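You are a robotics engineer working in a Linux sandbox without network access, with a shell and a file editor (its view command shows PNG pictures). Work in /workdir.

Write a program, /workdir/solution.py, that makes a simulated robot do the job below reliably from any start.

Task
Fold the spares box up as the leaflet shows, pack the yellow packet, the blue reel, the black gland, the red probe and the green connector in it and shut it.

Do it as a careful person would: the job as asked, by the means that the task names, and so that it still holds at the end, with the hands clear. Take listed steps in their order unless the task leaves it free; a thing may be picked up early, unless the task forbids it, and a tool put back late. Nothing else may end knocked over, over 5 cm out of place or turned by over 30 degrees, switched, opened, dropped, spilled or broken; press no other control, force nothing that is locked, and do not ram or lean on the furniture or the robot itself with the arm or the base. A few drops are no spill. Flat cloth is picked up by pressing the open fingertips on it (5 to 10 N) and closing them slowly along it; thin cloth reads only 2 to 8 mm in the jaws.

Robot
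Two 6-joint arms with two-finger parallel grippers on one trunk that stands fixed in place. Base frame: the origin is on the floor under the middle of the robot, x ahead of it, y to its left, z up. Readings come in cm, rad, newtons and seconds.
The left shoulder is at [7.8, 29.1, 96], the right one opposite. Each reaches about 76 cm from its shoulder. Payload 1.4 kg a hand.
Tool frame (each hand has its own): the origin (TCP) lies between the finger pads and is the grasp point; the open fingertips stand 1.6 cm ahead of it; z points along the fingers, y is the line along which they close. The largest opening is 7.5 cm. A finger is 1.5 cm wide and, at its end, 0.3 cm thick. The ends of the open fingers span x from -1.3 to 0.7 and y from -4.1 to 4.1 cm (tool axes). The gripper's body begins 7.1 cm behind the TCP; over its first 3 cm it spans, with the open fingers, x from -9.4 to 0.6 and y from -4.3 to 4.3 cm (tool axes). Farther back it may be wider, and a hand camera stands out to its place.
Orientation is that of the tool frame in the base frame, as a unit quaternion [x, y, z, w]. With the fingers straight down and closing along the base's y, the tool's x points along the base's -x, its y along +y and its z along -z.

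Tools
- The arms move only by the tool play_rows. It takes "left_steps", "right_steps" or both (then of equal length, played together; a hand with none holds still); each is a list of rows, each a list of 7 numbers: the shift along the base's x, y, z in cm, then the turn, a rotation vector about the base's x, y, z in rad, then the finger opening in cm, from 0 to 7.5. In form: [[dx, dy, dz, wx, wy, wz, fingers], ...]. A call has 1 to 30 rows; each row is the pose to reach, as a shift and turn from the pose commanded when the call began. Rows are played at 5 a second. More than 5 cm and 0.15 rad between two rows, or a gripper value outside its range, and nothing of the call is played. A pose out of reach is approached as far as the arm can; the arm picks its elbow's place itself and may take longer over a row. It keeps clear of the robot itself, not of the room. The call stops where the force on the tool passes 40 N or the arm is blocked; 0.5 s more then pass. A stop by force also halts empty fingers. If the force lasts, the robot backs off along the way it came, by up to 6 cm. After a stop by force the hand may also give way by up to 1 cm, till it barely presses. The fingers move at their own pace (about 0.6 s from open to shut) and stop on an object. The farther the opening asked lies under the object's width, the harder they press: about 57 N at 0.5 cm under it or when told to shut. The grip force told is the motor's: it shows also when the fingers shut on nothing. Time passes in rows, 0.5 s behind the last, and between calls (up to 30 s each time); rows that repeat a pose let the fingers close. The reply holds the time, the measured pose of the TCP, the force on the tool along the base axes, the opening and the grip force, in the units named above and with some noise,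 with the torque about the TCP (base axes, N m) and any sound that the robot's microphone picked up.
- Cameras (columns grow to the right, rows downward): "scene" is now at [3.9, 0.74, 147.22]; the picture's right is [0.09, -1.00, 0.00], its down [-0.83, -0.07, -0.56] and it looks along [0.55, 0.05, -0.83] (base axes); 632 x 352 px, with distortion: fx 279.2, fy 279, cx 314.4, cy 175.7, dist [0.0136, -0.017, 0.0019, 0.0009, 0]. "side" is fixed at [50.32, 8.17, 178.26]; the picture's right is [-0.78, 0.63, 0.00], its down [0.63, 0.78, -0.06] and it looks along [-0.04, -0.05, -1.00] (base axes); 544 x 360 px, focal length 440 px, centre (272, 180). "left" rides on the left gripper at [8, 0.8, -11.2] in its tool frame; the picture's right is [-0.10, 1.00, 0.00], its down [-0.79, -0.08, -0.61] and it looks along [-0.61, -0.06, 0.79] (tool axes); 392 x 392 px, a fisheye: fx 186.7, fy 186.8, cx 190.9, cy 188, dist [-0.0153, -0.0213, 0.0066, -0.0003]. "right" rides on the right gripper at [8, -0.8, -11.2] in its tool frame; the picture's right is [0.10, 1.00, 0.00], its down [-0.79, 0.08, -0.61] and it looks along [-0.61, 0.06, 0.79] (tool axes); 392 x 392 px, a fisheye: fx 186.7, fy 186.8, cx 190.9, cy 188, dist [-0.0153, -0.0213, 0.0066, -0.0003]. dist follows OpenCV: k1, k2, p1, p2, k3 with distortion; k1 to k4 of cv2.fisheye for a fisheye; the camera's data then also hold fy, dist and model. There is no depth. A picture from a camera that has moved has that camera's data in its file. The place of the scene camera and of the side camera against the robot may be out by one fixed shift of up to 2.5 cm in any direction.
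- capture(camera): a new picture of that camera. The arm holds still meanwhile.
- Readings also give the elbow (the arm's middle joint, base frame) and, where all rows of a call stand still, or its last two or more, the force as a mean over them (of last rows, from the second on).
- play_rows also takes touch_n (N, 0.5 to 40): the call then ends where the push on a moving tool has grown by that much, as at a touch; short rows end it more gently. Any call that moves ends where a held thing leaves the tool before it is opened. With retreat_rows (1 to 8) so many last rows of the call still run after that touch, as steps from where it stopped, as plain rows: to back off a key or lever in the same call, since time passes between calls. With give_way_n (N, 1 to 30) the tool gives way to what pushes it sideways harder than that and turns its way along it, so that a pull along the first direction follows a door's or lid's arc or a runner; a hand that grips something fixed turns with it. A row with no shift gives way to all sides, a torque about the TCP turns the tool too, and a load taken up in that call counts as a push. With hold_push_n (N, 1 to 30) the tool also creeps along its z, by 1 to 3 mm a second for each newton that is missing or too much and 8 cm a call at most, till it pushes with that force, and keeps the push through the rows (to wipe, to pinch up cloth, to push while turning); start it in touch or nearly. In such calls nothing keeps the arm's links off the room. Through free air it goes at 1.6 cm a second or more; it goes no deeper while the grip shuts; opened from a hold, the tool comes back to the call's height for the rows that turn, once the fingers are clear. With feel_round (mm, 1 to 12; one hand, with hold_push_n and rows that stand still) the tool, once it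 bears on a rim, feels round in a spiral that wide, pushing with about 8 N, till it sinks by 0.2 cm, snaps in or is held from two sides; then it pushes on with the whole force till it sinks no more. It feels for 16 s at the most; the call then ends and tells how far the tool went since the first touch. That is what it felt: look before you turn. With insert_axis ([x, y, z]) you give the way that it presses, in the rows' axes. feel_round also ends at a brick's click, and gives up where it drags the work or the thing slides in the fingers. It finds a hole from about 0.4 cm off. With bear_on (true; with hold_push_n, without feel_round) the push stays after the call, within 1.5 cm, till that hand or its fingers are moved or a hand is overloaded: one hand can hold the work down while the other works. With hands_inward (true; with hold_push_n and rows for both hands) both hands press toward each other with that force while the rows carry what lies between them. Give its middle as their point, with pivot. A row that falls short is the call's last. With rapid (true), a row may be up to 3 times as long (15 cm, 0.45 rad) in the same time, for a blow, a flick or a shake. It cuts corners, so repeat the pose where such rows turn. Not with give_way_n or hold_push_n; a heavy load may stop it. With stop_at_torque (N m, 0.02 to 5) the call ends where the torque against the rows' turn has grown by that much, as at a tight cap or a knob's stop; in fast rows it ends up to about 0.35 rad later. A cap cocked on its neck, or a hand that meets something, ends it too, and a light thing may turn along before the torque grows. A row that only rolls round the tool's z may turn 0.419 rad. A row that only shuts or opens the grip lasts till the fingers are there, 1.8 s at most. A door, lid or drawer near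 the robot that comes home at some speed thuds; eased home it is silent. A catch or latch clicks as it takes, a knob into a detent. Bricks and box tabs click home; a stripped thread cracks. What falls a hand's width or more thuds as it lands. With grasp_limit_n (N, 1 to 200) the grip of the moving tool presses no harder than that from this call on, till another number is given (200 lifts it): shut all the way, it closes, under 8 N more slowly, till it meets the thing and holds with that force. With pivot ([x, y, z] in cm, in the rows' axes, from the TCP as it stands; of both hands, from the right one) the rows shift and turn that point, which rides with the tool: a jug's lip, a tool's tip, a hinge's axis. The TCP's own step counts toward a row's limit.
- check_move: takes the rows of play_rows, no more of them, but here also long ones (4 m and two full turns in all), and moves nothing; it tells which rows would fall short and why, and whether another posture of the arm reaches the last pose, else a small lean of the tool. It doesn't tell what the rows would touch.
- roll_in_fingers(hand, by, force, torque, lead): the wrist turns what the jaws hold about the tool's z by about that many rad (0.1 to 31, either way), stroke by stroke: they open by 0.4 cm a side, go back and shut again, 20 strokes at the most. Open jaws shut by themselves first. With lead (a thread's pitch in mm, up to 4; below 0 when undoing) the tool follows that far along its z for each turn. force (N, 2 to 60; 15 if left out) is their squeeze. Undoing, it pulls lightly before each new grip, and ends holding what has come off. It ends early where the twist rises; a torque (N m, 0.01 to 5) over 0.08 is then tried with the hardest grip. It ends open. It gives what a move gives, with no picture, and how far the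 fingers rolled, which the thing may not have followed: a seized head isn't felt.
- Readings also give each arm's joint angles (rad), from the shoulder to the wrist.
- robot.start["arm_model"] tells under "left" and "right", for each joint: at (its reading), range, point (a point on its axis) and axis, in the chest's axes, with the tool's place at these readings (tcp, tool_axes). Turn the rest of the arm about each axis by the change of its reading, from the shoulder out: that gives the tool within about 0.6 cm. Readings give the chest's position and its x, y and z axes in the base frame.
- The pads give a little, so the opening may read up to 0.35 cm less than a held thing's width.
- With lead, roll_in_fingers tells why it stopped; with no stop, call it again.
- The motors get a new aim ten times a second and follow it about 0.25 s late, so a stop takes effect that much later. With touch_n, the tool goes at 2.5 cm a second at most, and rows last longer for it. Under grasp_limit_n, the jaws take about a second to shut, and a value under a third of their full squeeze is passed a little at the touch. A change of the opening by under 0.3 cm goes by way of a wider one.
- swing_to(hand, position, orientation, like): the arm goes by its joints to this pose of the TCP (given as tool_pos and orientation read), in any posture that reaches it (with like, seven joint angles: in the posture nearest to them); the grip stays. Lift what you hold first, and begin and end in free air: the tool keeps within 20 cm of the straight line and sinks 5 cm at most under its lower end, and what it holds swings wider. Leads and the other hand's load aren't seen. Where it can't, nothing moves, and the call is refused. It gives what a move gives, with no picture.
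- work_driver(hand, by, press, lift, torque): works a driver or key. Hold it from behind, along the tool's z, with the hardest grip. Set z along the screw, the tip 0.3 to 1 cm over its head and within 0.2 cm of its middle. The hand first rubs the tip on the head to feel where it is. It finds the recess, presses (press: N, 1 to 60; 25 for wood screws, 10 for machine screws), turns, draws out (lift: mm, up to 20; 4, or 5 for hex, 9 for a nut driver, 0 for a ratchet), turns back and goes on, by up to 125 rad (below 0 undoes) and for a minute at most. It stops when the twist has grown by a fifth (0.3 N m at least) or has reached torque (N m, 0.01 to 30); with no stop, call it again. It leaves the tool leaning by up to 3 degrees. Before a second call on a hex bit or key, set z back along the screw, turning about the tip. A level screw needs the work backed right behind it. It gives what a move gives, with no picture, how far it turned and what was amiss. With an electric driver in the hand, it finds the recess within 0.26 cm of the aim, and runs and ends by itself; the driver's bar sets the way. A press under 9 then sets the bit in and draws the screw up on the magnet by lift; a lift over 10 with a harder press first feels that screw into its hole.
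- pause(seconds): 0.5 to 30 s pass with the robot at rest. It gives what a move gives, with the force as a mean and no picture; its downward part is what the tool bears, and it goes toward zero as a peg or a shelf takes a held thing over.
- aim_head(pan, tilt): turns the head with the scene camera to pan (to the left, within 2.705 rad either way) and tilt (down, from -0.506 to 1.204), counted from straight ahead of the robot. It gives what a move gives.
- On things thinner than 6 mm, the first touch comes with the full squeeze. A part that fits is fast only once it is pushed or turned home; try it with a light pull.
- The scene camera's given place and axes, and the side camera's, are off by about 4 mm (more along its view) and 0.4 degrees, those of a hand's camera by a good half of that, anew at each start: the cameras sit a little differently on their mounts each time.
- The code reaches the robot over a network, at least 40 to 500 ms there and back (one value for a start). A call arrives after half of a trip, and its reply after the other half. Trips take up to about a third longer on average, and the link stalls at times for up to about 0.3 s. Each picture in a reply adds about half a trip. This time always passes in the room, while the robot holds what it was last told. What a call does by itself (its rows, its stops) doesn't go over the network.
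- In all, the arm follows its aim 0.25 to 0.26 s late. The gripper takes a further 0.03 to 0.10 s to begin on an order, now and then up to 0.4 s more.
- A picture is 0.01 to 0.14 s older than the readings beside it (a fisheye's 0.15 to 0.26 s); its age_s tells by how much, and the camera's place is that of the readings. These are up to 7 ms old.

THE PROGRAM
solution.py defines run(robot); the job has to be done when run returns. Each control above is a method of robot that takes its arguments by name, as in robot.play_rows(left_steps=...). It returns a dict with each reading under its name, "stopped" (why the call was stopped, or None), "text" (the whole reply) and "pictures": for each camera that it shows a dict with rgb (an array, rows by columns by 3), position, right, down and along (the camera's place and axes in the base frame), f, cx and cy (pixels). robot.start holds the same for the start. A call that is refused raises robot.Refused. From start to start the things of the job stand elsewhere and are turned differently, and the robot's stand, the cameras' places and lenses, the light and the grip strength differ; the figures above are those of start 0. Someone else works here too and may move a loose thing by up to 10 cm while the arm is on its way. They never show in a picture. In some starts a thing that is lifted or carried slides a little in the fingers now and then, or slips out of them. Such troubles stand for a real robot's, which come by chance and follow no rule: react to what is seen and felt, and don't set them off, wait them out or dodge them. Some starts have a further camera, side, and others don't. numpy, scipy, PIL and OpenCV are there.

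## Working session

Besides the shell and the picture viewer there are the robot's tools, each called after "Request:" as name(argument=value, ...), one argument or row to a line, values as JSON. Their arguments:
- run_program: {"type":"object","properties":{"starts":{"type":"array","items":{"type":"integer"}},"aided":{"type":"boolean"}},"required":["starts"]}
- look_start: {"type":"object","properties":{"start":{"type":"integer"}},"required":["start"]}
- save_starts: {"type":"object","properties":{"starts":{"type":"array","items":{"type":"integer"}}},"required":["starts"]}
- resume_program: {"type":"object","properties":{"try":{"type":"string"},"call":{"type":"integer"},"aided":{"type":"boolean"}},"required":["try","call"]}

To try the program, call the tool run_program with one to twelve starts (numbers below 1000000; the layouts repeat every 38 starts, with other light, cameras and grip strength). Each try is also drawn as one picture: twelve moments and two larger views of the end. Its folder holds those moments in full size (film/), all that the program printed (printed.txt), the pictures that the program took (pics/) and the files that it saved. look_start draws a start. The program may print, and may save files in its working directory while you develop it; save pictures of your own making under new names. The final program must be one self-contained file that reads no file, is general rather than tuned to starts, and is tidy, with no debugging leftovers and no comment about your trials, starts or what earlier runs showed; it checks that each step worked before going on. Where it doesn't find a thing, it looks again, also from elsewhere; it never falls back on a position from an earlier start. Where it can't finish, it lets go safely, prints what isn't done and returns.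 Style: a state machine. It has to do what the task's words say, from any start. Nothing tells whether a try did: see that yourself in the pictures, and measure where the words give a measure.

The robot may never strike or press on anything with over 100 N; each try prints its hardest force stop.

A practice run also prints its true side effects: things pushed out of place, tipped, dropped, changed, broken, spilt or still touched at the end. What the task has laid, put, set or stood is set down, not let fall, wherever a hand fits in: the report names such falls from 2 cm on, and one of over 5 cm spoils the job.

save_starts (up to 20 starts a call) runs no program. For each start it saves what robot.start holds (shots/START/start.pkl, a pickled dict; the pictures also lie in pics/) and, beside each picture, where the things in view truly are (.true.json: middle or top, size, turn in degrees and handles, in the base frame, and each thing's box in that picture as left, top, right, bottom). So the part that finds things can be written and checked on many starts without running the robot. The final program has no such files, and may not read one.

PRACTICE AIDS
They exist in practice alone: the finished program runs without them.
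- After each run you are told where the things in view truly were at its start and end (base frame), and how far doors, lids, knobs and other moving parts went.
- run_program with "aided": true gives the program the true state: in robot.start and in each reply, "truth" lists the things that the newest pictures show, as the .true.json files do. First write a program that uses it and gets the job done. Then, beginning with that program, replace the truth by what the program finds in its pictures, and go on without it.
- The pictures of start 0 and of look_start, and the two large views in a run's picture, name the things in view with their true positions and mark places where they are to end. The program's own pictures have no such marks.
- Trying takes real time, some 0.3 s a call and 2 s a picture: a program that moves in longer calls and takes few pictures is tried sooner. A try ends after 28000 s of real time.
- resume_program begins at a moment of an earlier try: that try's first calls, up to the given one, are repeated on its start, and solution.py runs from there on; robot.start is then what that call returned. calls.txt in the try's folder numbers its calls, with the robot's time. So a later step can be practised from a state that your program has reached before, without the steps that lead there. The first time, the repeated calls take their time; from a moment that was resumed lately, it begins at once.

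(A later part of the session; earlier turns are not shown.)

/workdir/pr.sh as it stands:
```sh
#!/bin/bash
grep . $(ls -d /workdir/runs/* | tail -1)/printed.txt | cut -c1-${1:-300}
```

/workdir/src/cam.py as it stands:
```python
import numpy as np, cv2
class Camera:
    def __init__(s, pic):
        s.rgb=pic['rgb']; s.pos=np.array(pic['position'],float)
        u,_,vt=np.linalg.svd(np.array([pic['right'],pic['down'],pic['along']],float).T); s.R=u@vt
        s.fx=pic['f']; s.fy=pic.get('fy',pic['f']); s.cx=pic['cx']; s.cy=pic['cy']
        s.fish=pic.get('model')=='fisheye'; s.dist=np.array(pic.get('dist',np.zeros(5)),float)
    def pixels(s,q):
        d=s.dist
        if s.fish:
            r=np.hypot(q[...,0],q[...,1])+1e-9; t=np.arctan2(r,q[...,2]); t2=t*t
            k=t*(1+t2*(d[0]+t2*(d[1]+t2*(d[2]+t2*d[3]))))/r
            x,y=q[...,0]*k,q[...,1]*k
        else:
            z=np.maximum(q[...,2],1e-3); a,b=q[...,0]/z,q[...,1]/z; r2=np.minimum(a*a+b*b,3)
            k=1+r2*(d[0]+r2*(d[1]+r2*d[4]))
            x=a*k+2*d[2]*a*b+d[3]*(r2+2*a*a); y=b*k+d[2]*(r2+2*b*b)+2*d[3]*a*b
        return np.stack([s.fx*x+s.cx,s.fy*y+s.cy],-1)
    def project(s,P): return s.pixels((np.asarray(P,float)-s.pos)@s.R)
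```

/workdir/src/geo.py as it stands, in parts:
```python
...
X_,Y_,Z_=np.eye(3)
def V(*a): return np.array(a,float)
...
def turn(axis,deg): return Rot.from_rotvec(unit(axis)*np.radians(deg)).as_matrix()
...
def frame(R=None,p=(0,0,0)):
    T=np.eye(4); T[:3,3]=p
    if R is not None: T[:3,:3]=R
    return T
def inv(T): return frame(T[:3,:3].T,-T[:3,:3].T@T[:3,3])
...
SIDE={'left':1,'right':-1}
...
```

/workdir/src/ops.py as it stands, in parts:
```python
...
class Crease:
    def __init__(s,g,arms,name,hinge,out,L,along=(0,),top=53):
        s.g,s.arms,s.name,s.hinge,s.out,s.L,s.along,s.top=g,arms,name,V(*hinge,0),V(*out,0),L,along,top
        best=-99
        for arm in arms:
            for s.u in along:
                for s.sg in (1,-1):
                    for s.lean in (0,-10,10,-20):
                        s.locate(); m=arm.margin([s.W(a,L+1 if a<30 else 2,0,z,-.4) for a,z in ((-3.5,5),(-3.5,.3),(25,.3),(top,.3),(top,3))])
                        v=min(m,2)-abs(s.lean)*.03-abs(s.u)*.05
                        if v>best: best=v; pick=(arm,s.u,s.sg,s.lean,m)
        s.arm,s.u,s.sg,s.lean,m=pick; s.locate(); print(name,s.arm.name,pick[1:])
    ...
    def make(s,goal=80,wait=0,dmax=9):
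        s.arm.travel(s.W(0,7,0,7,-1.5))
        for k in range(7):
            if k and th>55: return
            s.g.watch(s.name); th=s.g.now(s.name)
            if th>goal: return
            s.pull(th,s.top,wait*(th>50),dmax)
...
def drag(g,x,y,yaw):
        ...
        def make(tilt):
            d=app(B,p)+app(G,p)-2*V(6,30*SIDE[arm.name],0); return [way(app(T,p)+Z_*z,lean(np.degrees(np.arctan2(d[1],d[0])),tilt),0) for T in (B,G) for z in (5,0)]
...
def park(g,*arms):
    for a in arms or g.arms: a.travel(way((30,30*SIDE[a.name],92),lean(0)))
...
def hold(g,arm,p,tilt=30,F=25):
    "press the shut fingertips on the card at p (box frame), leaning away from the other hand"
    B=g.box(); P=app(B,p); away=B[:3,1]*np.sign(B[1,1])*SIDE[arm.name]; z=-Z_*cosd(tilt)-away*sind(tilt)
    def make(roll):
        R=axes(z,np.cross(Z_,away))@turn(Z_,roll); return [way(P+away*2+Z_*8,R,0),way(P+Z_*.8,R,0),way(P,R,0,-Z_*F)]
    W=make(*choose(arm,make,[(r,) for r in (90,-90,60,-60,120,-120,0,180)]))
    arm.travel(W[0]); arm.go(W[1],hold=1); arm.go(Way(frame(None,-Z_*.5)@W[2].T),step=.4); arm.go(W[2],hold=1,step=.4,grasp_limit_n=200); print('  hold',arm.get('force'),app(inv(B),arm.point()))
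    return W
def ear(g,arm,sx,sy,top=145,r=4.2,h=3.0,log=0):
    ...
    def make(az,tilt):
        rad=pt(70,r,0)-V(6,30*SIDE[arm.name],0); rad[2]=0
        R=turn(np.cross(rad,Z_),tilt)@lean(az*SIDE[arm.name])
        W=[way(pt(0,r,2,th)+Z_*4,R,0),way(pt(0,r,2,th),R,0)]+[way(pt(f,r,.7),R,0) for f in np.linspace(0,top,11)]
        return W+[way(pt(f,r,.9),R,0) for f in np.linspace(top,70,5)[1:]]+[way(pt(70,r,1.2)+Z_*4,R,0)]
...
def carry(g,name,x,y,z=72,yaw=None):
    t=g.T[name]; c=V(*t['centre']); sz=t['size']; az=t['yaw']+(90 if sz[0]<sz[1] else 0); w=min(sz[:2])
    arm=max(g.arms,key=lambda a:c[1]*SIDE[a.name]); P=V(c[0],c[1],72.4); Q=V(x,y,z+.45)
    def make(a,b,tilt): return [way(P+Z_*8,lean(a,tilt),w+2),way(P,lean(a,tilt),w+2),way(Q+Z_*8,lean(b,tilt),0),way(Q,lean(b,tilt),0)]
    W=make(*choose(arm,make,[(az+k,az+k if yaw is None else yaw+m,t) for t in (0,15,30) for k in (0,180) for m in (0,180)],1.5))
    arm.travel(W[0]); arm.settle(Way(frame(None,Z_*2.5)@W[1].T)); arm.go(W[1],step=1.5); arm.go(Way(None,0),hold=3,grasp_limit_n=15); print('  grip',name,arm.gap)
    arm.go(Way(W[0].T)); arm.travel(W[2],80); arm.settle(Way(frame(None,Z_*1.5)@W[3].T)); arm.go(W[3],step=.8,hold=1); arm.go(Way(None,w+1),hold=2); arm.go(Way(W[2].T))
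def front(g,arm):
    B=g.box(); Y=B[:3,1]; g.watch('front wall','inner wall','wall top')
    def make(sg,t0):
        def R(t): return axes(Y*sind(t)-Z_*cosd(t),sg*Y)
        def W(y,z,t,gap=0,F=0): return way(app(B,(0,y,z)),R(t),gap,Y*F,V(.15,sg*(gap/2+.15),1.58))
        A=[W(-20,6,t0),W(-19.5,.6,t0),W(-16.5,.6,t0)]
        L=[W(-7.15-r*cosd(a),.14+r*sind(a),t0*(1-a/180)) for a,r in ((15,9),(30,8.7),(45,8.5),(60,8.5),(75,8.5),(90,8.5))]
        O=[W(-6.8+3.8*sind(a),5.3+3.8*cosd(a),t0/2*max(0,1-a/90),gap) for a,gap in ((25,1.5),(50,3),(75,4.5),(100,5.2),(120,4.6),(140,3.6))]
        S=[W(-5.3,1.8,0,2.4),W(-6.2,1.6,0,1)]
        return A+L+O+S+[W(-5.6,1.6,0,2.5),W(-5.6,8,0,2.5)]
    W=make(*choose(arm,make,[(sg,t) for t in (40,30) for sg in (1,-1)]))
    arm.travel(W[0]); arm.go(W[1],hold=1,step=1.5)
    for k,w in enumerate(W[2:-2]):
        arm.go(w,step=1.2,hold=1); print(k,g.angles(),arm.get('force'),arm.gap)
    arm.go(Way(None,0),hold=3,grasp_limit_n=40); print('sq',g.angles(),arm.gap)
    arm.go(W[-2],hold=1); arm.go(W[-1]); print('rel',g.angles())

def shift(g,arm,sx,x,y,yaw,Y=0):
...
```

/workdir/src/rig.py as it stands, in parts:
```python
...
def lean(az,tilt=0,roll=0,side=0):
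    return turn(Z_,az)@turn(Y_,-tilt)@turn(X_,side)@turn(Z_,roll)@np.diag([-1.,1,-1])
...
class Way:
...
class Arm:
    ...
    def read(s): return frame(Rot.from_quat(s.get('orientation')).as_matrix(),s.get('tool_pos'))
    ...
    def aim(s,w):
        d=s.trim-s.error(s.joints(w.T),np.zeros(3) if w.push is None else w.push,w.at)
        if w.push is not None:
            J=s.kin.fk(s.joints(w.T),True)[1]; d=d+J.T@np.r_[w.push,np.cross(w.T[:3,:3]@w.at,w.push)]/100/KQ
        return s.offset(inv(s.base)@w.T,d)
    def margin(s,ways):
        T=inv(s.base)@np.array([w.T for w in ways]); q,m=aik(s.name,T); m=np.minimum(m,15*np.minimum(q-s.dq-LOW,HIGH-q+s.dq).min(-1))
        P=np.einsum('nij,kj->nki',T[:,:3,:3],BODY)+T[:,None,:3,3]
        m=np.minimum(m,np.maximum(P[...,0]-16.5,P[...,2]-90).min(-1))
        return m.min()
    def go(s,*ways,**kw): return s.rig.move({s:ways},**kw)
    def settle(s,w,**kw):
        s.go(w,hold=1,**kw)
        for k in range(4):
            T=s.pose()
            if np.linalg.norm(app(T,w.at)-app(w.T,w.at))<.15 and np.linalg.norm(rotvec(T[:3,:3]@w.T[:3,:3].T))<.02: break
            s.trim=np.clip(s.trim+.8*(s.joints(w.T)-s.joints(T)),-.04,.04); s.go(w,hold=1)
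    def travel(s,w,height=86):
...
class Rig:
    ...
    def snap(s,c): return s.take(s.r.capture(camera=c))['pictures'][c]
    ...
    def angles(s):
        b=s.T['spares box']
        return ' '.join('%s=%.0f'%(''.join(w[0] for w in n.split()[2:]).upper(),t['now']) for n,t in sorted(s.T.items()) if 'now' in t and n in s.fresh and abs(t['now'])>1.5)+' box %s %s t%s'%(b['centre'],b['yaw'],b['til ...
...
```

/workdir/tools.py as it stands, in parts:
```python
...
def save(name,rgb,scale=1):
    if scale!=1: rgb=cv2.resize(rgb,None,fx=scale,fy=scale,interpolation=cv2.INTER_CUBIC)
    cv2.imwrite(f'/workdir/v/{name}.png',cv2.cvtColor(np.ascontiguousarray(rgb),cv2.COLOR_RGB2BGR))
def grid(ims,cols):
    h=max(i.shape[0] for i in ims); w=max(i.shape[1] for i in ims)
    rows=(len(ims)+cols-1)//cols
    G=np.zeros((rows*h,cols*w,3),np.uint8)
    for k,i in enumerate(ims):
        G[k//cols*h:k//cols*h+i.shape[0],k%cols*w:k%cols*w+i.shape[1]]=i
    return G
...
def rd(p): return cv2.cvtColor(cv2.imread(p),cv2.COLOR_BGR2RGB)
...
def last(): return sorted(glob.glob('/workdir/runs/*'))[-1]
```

Request:
resume_program(
  try="042_start33",
  call=424,
  aided=true,
)

```text
start 33: the program ran to its end; ended at 720 s after 45 calls; force stops 3, the hardest at 54 N; side effects: spare gland on the floor; picture: runs/043_start33/film.png
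truly, at the start (base frame, cm): spares box middle [39.9, 2.1, 72.1], turned -176.0 degrees; yellow packet middle [37.2, 27.1, 73.0], turned 24.0 degrees; spares box inside top [39.9, 1.9, 72.3], turned -176.0 degrees; blue reel middle [60.2, 26.9, 72.9], turned -42.0 degrees; black gland middle [33.8, 36.4, 73.1], turned 178.0 degrees; red probe middle [52.7, -43.5, 73.0], turned 3.0 degrees; green connector middle [60.2, -18.3, 73.0], turned -63.0 degrees; surge arrester socket middle [37.0, -58.5, 74.3], turned -83.0 degrees; black plug-in fuse middle [35.0, -66.0, 73.1], turned -86.0 degrees; black fuse holder middle [50.0, -60.5, 75.1], turned -94.0 degrees; red fuse holder middle [50.0, -66.5, 75.1], turned -85.0 degrees; red plug-in fuse middle [35.0, -72.0, 73.1], turned -98.0 degrees; spares box right front ear middle [27.5, 11.0, 72.1], turned to -0.0 degrees (shut 90.0, open 0.0); spares box inner wall middle [38.8, 17.5, 72.1], turned to -0.0 degrees (shut 90.0, open 0.0); spares box wall top middle [39.0, 14.7, 72.1], turned to -0.0 degrees (shut 90.0, open 0.0); spares box front wall middle [39.2, 11.8, 72.1], turned to -0.0 degrees (shut 90.0, open 0.0)
truly, at the end (base frame, cm): spares box middle [34.8, 21.8, 72.1], turned -165.0 degrees; yellow packet middle [50.7, 36.3, 73.0], turned 18.0 degrees; spares box inside top [34.8, 21.7, 72.3], turned -165.0 degrees; blue reel middle [60.2, 26.9, 72.9], turned -42.0 degrees; black gland middle [26.4, 52.8, 1.1], turned -9.0 degrees; red probe middle [52.7, -43.5, 73.0], turned 3.0 degrees; green connector middle [55.8, -33.7, 73.0], turned -62.0 degrees; spares box front wall middle [32.3, 31.3, 72.2], turned to 0.0 degrees (shut 90.0, open 0.0); spares box wall top middle [31.6, 34.0, 72.2], turned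 to -0.3 degrees (shut 90.0, open 0.0); spares box inner wall middle [30.9, 36.7, 72.7], turned to 12.3 degrees (shut 90.0, open 0.0); spares box right front ear middle [21.0, 28.3, 72.2], turned to 0.1 degrees (shut 90.0, open 0.0); spares box right side middle [23.5, 18.9, 72.2], turned to 0.1 degrees (shut 90.0, open 0.0); spares box left front ear middle [43.6, 34.2, 72.2], turned to 0.5 degrees (shut 90.0, open 0.0); spares box left side middle [46.1, 24.8, 72.2], turned to 0.1 degrees (shut 90.0, open 0.0); spares box back wall middle [37.3, 12.4, 72.2], turned to 0.0 degrees (shut 90.0, open 0.0); spares box right back ear middle [25.9, 9.5, 72.2], turned to 0.1 degrees (shut 90.0, open 0.0)
truly, parts that move: spares box right front ear turns from 90 (shut) to 0 (open) degrees: -0 at the start, -0 to 0.1 on the way, 0.1 at the end; spares box inner wall turns from 90 (shut) to 0 (open) degrees: -0 at the start, -0 to 13.6 on the way, 12.3 at the end; spares box wall top turns from 90 (shut) to 0 (open) degrees: -0 at the start, -1.6 to 2.4 on the way, -0.3 at the end; spares box front wall turns from 90 (shut) to 0 (open) degrees: -0 at the start, -0.5 to 1.1 on the way, 0 at the end; spares box right lid wing turns from 90 (shut) to 0 (open) degrees: 0 at the start, 0 to 0.4 on the way, 0.3 at the end; spares box lid flap turns from 90 (shut) to 0 (open) degrees: 0 at the start, -0.4 to 0.3 on the way, -0 at the end; spares box lid turns from 90 (shut) to 0 (open) degrees: 0 at the start, -0.4 to 0 on the way, -0 at the end; spares box right back ear turns from 90 (shut) to 0 (open) degrees: 0 at the start, 0 to 0.2 on the way, 0.1 at the end
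```

```bash
/workdir/pr.sh 400; cd /workdir;  python3 -c "
from tools import *
fs=sorted(glob.glob(last()+'/pics/*scene.png'))
save('a',grid([rd(f)[110:300,180:460] for f in fs[-6:]],3),1.6)"
```

```text
IW=12 box [34.8, 21.8, 72.1] -165.0 t0
 <(-60,) 2.9> STOP: the arm was blocked (hand on something o  hold [-1.7, -2.4, 2.3] [0.06 3.93 0.49]
 <(40, 0) -2.6> ! row 13 (row 13: the arm would meet the robot's body; short by 2.2 cm a ! row 1 (row 1: the arm would meet the robot's body; short by 2.6 cm and ! row 1 (row 1: the arm would meet the robot's body; short by 1.1 cm and box [34.8, 21.9, 72.1] -165.0 t0 [ 14.04 -11.08  12.8 ] [  6.77 -10.36   3.  ]
IW=12 box [34.8, 21.9, 72.1] -165.0 t0 [ 5.16 -7.83  2.92] [ 4.99 -7.75  3.  ]
IW=12 box [34.8, 21.9, 72.1] -165.0 t0 [ 6.36 -3.75  2.84] [ 6.17 -3.79  3.  ]
right front ear IW=12 box [34.8, 21.9, 72.1] -165.0 t0
 <(90,) 11.6>  hold [-0.2, 0.4, 23.1] [-0.09 -3.35 -0.11]
 <(40, 0) 1.9>IW=12 box [34.8, 21.8, 72.1] -165.0 t0 [ 6.91 10.97  2.19] [ 6.77 10.36  3.  ]
IW=12 box [34.8, 21.8, 72.1] -165.0 t0 [4.92 8.55 2.29] [4.99 7.75 3.  ]
IW=12 box [34.8, 21.8, 72.1] -165.0 t0 [6.1  4.54 2.2 ] [6.17 3.79 3.  ]
right back ear IW=12 box [34.8, 21.8, 72.1] -165.0 t0
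IW=12 box [34.8, 21.8, 72.1] -165.0 t0
```

View /workdir/v/a.png

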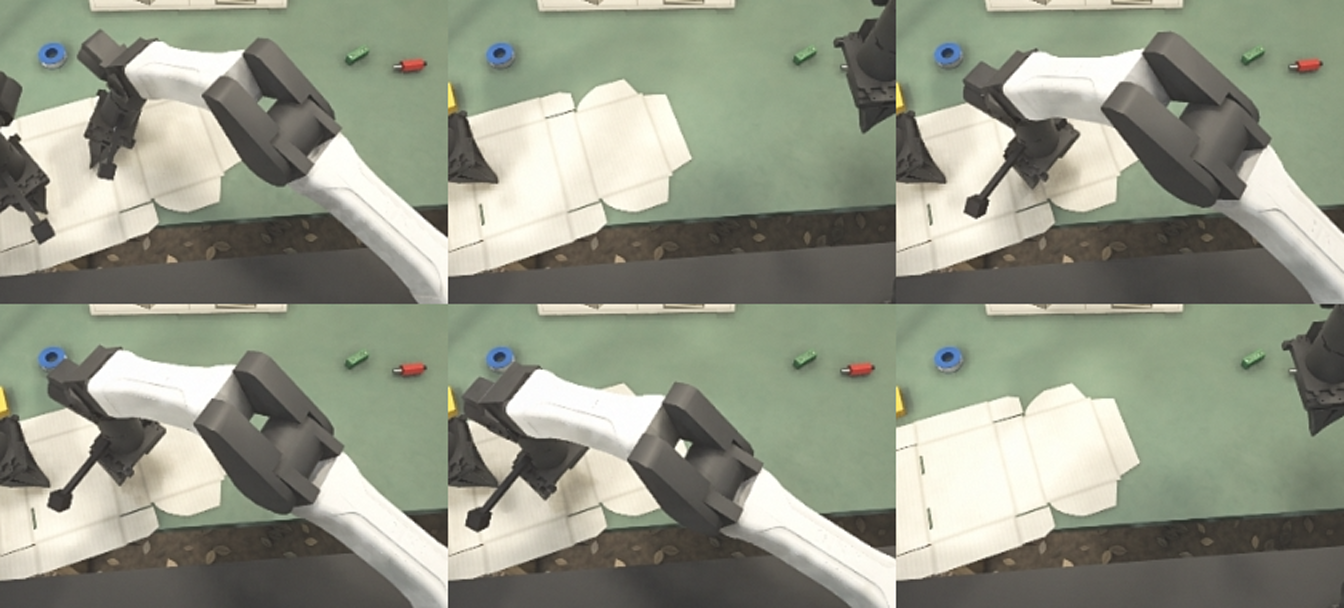

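```bash
cd /workdir
python3 - <<'E'
p='/workdir/src/rig.py'; s=open(p).read()
s=s.replace("T=inv(s.base)@np.array([w.T for w in ways]); q,m","T=np.array([inv(s.base)@w.T for w in ways]+[s.aim(w) for w in ways if w.push is not None and w.push.any()]); q,m")
open(p,'w').write(s)
p='/workdir/src/ops.py'; s=open(p).read()
s=s.replace("m=arm.margin([s.W(a,L+1 if a<30 else 2,0,z,-.4) for a,z in ((-3.5,5),(-3.5,.3),(25,.3),(top,.3),(top,3))])","m=arm.margin([s.W(a,gap,F,z,x) for a,gap,F,z,x in ((0,7,0,6,-1),(-3.5,7,21,.3,-1),(25,5,16,.3,-1),(top,4,12,.3,-2),(top,1,12,.3,-1),(36,1,14,.3,-4.5),(top,4,0,2,-2))])")
s=s.replace("arm.travel(W[0]); arm.go(W[1],hold=1); arm.go(Way(frame(None,-Z_*.5)","arm.travel(W[0]); arm.settle(W[1]); arm.go(Way(frame(None,-Z_*.5)")
s=s.replace("R=turn(np.cross(rad,Z_),tilt)@lean(az*SIDE[arm.name])","R=turn(B[:3,0],-sy*18)@turn(np.cross(rad,Z_),tilt)@lean(az*SIDE[arm.name])")
open(p,'w').write(s)
E
cat > solution.py <<'E'
import sys; sys.path.insert(0,'/workdir/src')
from ops import *
def run(robot):
    g=Rig(robot,33); park(g)
    carry(g,'yellow packet',50,36); park(g); g.snap('side'); drag(g,38,6,187); park(g); g.snap('side')
    c=Crease(g,[g.left],'inner wall',(0,-12.93),(0,-1),4.92,(0,),48); c.make(22,0,.6)
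    for n,sx in (('left',-1),('right',1)):
        Crease(g,[g.left],n+' side',(9.15*sx,0),(sx,0),5.1,(0,-2,2,-4,4),48).make(80,5)
    shift(g,g.left,1,40,1,180); park(g); g.snap('side')
    W=hold(g,g.left,V(0,-4,.28),25)
    ear(g,g.right,-1,1); ear(g,g.right,1,1)
    g.left.go(W[1],W[0]); park(g); g.snap('side')
    W=hold(g,g.right,V(0,2,.28),25)
    ear(g,g.left,-1,-1,log=1); ear(g,g.left,1,-1,log=1)
    front(g,g.left)
    g.right.go(W[1],W[0]); park(g)
    g.snap('side'); print(g.angles()); print('\n'*3000)
E
sed -i "s/arm.go(w,step=1.2,hold=1); print(k,g.angles(),arm.get('force'),arm.gap)/arm.go(w,step=1.2,hold=1); g.snap('side'); g.snap(arm.name); print(k,[round(g.now(n)) for n in ('front wall','wall top','inner wall','left side','right side','left front ear','right front ear')],g.T['spares box']['centre'],arm.get('force'),arm.gap)/" src/ops.py
```

```text
(no output)
```

Request:
run_program(
  starts=[33],
  aided=true,
)

```text
start 33: the program ran to its end; ended at 395 s after 261 calls; force stops 0; side effects: none; picture: runs/044_start33/film.png
truly, at the start (base frame, cm): spares box middle [39.9, 2.1, 72.1], turned -176.0 degrees; yellow packet middle [37.2, 27.1, 73.0], turned 24.0 degrees; spares box inside top [39.9, 1.9, 72.3], turned -176.0 degrees; blue reel middle [60.2, 26.9, 72.9], turned -42.0 degrees; black gland middle [33.8, 36.4, 73.1], turned 178.0 degrees; red probe middle [52.7, -43.5, 73.0], turned 3.0 degrees; green connector middle [60.2, -18.3, 73.0], turned -63.0 degrees; surge arrester socket middle [37.0, -58.5, 74.3], turned -83.0 degrees; black plug-in fuse middle [35.0, -66.0, 73.1], turned -86.0 degrees; black fuse holder middle [50.0, -60.5, 75.1], turned -94.0 degrees; red fuse holder middle [50.0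, -66.5, 75.1], turned -85.0 degrees; red plug-in fuse middle [35.0, -72.0, 73.1], turned -98.0 degrees; spares box right front ear middle [27.5, 11.0, 72.1], turned to -0.0 degrees (shut 90.0, open 0.0); spares box inner wall middle [38.8, 17.5, 72.1], turned to -0.0 degrees (shut 90.0, open 0.0); spares box wall top middle [39.0, 14.7, 72.1], turned to -0.0 degrees (shut 90.0, open 0.0); spares box front wall middle [39.2, 11.8, 72.1], turned to -0.0 degrees (shut 90.0, open 0.0)
truly, at the end (base frame, cm): spares box middle [40.0, -0.4, 72.2], turned -180.0 degrees; yellow packet middle [50.2, 36.1, 73.0], turned 24.0 degrees; spares box inside top [40.0, -0.5, 72.3], turned -180.0 degrees; blue reel middle [60.2, 26.9, 72.9], turned -42.0 degrees; black gland middle [33.8, 36.4, 73.1], turned 178.0 degrees; red probe middle [52.7, -43.5, 73.0], turned 3.0 degrees; green connector middle [60.2, -18.3, 73.0], turned -63.0 degrees; spares box lid flap middle [40.0, -28.1, 72.2], turned to 0.0 degrees (shut 90.0, open 0.0); spares box right lid wing middle [29.4, -19.6, 72.2], turned to 0.1 degrees (shut 90.0, open 0.0); spares box lid middle [40.0, -19.3, 72.2], turned to -0.0 degrees (shut 90.0, open 0.0); spares box inner wall middle [39.9, 10.1, 79.3], turned to 37.6 degrees (shut 90.0, open 0.0); spares box wall top middle [39.9, 10.1, 76.5], turned to 1.5 degrees (shut 90.0, open 0.0); spares box right back ear middle [32.5, -8.3, 75.4], turned to 66.8 degrees (shut 90.0, open 0.0); spares box right front ear middle [32.7, 7.2, 75.4], turned to 74.8 degrees (shut 90.0, open 0.0); spares box back wall middle [40.0, -10.1, 72.2], turned to -0.0 degrees (shut 90.0, open 0.0); spares box front wall middle [39.9, 8.3, 74.2], turned to 53.1 degrees (shut 90.0, open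 0.0)
truly, parts that move: spares box right front ear turns from 90 (shut) to 0 (open) degrees: -0 at the start, -1.3 to 129.9 on the way, 74.8 at the end; spares box inner wall turns from 90 (shut) to 0 (open) degrees: -0 at the start, -0 to 69.7 on the way, 37.6 at the end; spares box wall top turns from 90 (shut) to 0 (open) degrees: -0 at the start, -0.5 to 12.3 on the way, 1.5 at the end; spares box front wall turns from 90 (shut) to 0 (open) degrees: -0 at the start, -0.2 to 97.1 on the way, 53.1 at the end; spares box right lid wing turns from 90 (shut) to 0 (open) degrees: 0 at the start, 0 to 0.2 on the way, 0.1 at the end; spares box lid flap turns from 90 (shut) to 0 (open) degrees: 0 at the start, 0 to 0.1 on the way, 0 at the end; spares box lid turns from 90 (shut) to 0 (open) degrees: 0 at the start, -0.2 to 0.1 on the way, -0 at the end; spares box right back ear turns from 90 (shut) to 0 (open) degrees: 0 at the start, -1.3 to 131.5 on the way, 66.8 at the end
```

```bash
/workdir/pr.sh 300 | sed 's/touch([^)]*)//; s/grip([^)]*)//; s/\(rest -*[0-9]*\).*box/\1/'
```

```text
 <(24.0, 24.0, 0) 4.7>  grip yellow packet 3.37
 <(0,) 10.9> <(0,) 9.9>drag  box [38.5, 5.1, 72.2] -174.0 t0
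inner wall left (0, 1, -10, np.float64(3.9690183364206044))
 >0 >0 sweep(-0.44 0.23 a3 g5.26 f6)>5 up(-0.42 0.33 a48 g4.94 f8)>42 [56] rest 16 [38.6, 4.9, 72.2] -174.0 t0
 >16 >18 up(-0.18 0.42 a48 g4.30 f8)>64 [67] rest 29 [38.7, 5.0, 72.2] -174.0 t0
left side left (4, 1, 0, np.float64(2.4939315576556567))
 >0 >0 sweep(-0.21 0.18 a3 g5.52 f5)>6 up(-0.17 0.43 a47 g3.70 f0)>8 [56] rest 8 [38.8, 5.1, 72.2] -175.0 t0
 >8 >8 sweep(0.26 0.25 a5 g4.87 f4)>15 up(-0.01 0.55 a48 g4.62 f8)>59 [59] rest 26 [38.7, 5.0, 72.1] -174.0 t0
 >26 >26 up(-0.88 0.72 a48 g3.98 f13)>77 [87] rest 36 [37.7, 4.6, 72.1] -173.0 t0
 >36 >55 up(-0.84 0.86 a46 g0.29 f9)>135 [88] rest 69 [37.0, 4.5, 72.2] -172.0 t0
 >69 up(-4.21 0.39 a36 g3.97 f0)>120 sq(-1.99 1.70 a41 g0.25 f33)>131 wait(-1.99 1.72 a41 g0.25 f32)>132 rest 75 [36.6, 4.1, 72.2] -170.0 t0
right side left (4, -1, -10, np.float64(1.5921264394245616))
 >0 >0 sweep(-0.78 0.28 a3 g5.70 f5)>8 up(-0.27 0.39 a47 g3.72 f0)>22 [58] rest 22 [36.6, 4.1, 72.1] -171.0 t0
 >22 >22 up(-0.92 0.39 a48 g4.11 f8)>78 [82] rest 38 [37.2, 4.2, 72.1] -170.0 t0
 >38 >59 up(-0.86 0.48 a46 g0.25 f28)>136 [88] rest 69 [37.7, 4.5, 72.2] -171.0 t0
 >68 up(-4.23 0.21 a35 g3.85 f0)>118 sq(-1.88 1.40 a41 g0.21 f32)>133 wait(-1.89 1.42 a41 g0.21 f33)>133 rest 76 [37.8, 4.6, 72.1] -171.0 t0
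 <(-1, 0) 6.0>shift IW=28 LS=74 RS=76 box [40.0, 0.9, 72.2] 180.0 t0
 <(90,) 13.4>  hold [0.3, 0.0, 24.0] [ 0.07 -4.36 -0.36]
 <(70, 0) 5.2>left back ear IW=28 LBE=67 LS=72 RS=76 box [40.0, 0.9, 72.1] 180.0 t0
 <(70, 0) 4.1>right back ear IW=28 LS=72 RBE=67 RS=71 box [40.0, 0.9, 72.1] 180.0 t0
 <(-90,) 11.4>  hold [0.3, 0.0, 24.9] [ 0.2   2.41 -0.41]
 <(70, 0) 6.2>IW=28 LBE=67 LFE=35 LS=86 RBE=67 RS=71 box [40.0, 0.9, 72.1] 180.0 t0 [ -7.36 -10.57   2.83] [ -6.77 -10.36   3.  ]
IW=28 LBE=67 LFE=78 LS=79 RBE=67 RS=71 box [40.0, 0.9, 72.1] 180.0 t0 [-5.27 -8.17  2.67] [-4.99 -7.75  3.  ]
IW=28 LBE=67 LFE=129 LS=70 RBE=67 RS=71 box [40.0, 0.9, 72.1] 180.0 t0 [-6.06 -4.13  2.9 ] [-6.17 -3.79  3.  ]
left front ear IW=28 LBE=67 LFE=66 LS=70 RBE=67 RS=71 box [40.0, 0.9, 72.1] 180.0 t0
 <(70, 0) 4.7>IW=28 LBE=67 LS=70 RBE=67 RFE=28 RS=91 box [40.0, 0.9, 72.1] 180.0 t0 [  7.55 -10.55   2.97] [  6.77 -10.36   3.  ]
IW=28 LBE=67 LS=70 RBE=67 RFE=75 RS=91 box [40.0, 0.9, 72.1] 180.0 t0 [ 5.59 -8.24  2.95] [ 4.99 -7.75  3.  ]
IW=28 LBE=67 LS=70 RBE=67 RFE=130 RS=71 box [40.0, 0.9, 72.1] 180.0 t0 [ 5.79 -3.99  3.05] [ 6.17 -3.79  3.  ]
right front ear IW=28 LBE=67 LS=70 RBE=67 RFE=66 RS=71 box [40.0, 0.9, 72.1] 180.0 t0
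 <(-1, 40) 8.8>0 [0, 0, 28, 70, 71, 66, 66] [40.0, 0.9, 72.1] [0.9, -0.3, -0.3] 0.0
1 [4, 2, 32, 70, 71, 66, 66] [40.0, 0.9, 72.1] [1.6, 1.2, -1.4] 0.0
2 [10, 5, 40, 70, 71, 66, 66] [40.0, 0.9, 72.1] [0.4, 0.2, -1.5] 0.0
3 [17, 7, 46, 70, 71, 66, 66] [40.0, 0.9, 72.1] [0.2, 0.7, -2.3] 0.0
4 [30, 7, 46, 70, 71, 66, 66] [40.0, 0.9, 72.1] [-0.5, 2.8, -1.1] 0.0
5 [44, 8, 49, 69, 71, 67, 68] [40.0, 0.9, 72.1] [0.2, 3.6, -0.7] 0.0
6 [56, 9, 53, 66, 71, 73, 73] [40.0, 0.9, 72.1] [-1.5, 2.2, 0.7] 0.0
7 [71, 9, 52, 66, 71, 80, 81] [40.0, 0.9, 72.1] [-1.7, 3.1, 0.3] 1.48
8 [81, 9, 55, 66, 71, 87, 87] [40.0, 0.9, 72.1] [-0.1, 1.0, 2.3] 2.98
9 [91, 9, 56, 68, 71, 104, 103] [40.0, 0.9, 72.1] [-1.2, 0.9, 4.2] 4.48
10 [97, 10, 57, 70, 71, 114, 114] [40.0, 0.9, 72.1] [-1.9, 0.4, 5.7] 5.19
11 [97, 10, 59, 71, 71, 115, 114] [40.0, 0.9, 72.1] [-0.5, 0.2, 8.9] 4.6
12 [97, 11, 62, 73, 71, 117, 116] [40.0, 0.9, 72.1] [-0.2, -2.0, 13.9] 3.59
13 [97, 11, 64, 73, 71, 117, 117] [40.0, 0.9, 72.1] [-0.3, -1.6, 13.4] 2.45
14 [97, 12, 64, 74, 71, 118, 118] [40.0, 0.9, 72.1] [-2.7, 0.0, 14.8] 1.06
sq FW=96 IW=66 LBE=67 LFE=118 LS=74 RBE=67 RFE=118 WT=12 box [40.0, 0.9, 72.1] 180.0 t0 0.02
rel FW=69 IW=43 LBE=67 LFE=82 LS=72 RBE=67 RFE=82 WT=3 box [40.0, 0.9, 72.1] 180.0 t0
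FW=53 IW=38 RBE=67 RFE=75 box [40.0, -0.4, 72.2] -180.0 t0
```

```bash
cd /workdir; ls; ls runs | tail -5; wc -l src/*.py solution.py
```

```text
an1.py
an10.py
an11.py
an2.py
an3.py
an4.py
an5.py
an6.py
an7.py
an8.py
an9.py
avg.npy
cal
e1.py
fing.py
ov.py
pics
pr.sh
rect.py
runs
shots
solution.py
src
start0
tools.py
v
040_start33
041_start33
042_start33
043_start33
044_start33
   45 src/blank.py
   19 src/cam.py
  173 src/dev.py
   59 src/geo.py
  176 src/ops.py
  120 src/rig.py
   17 solution.py
  609 total
```

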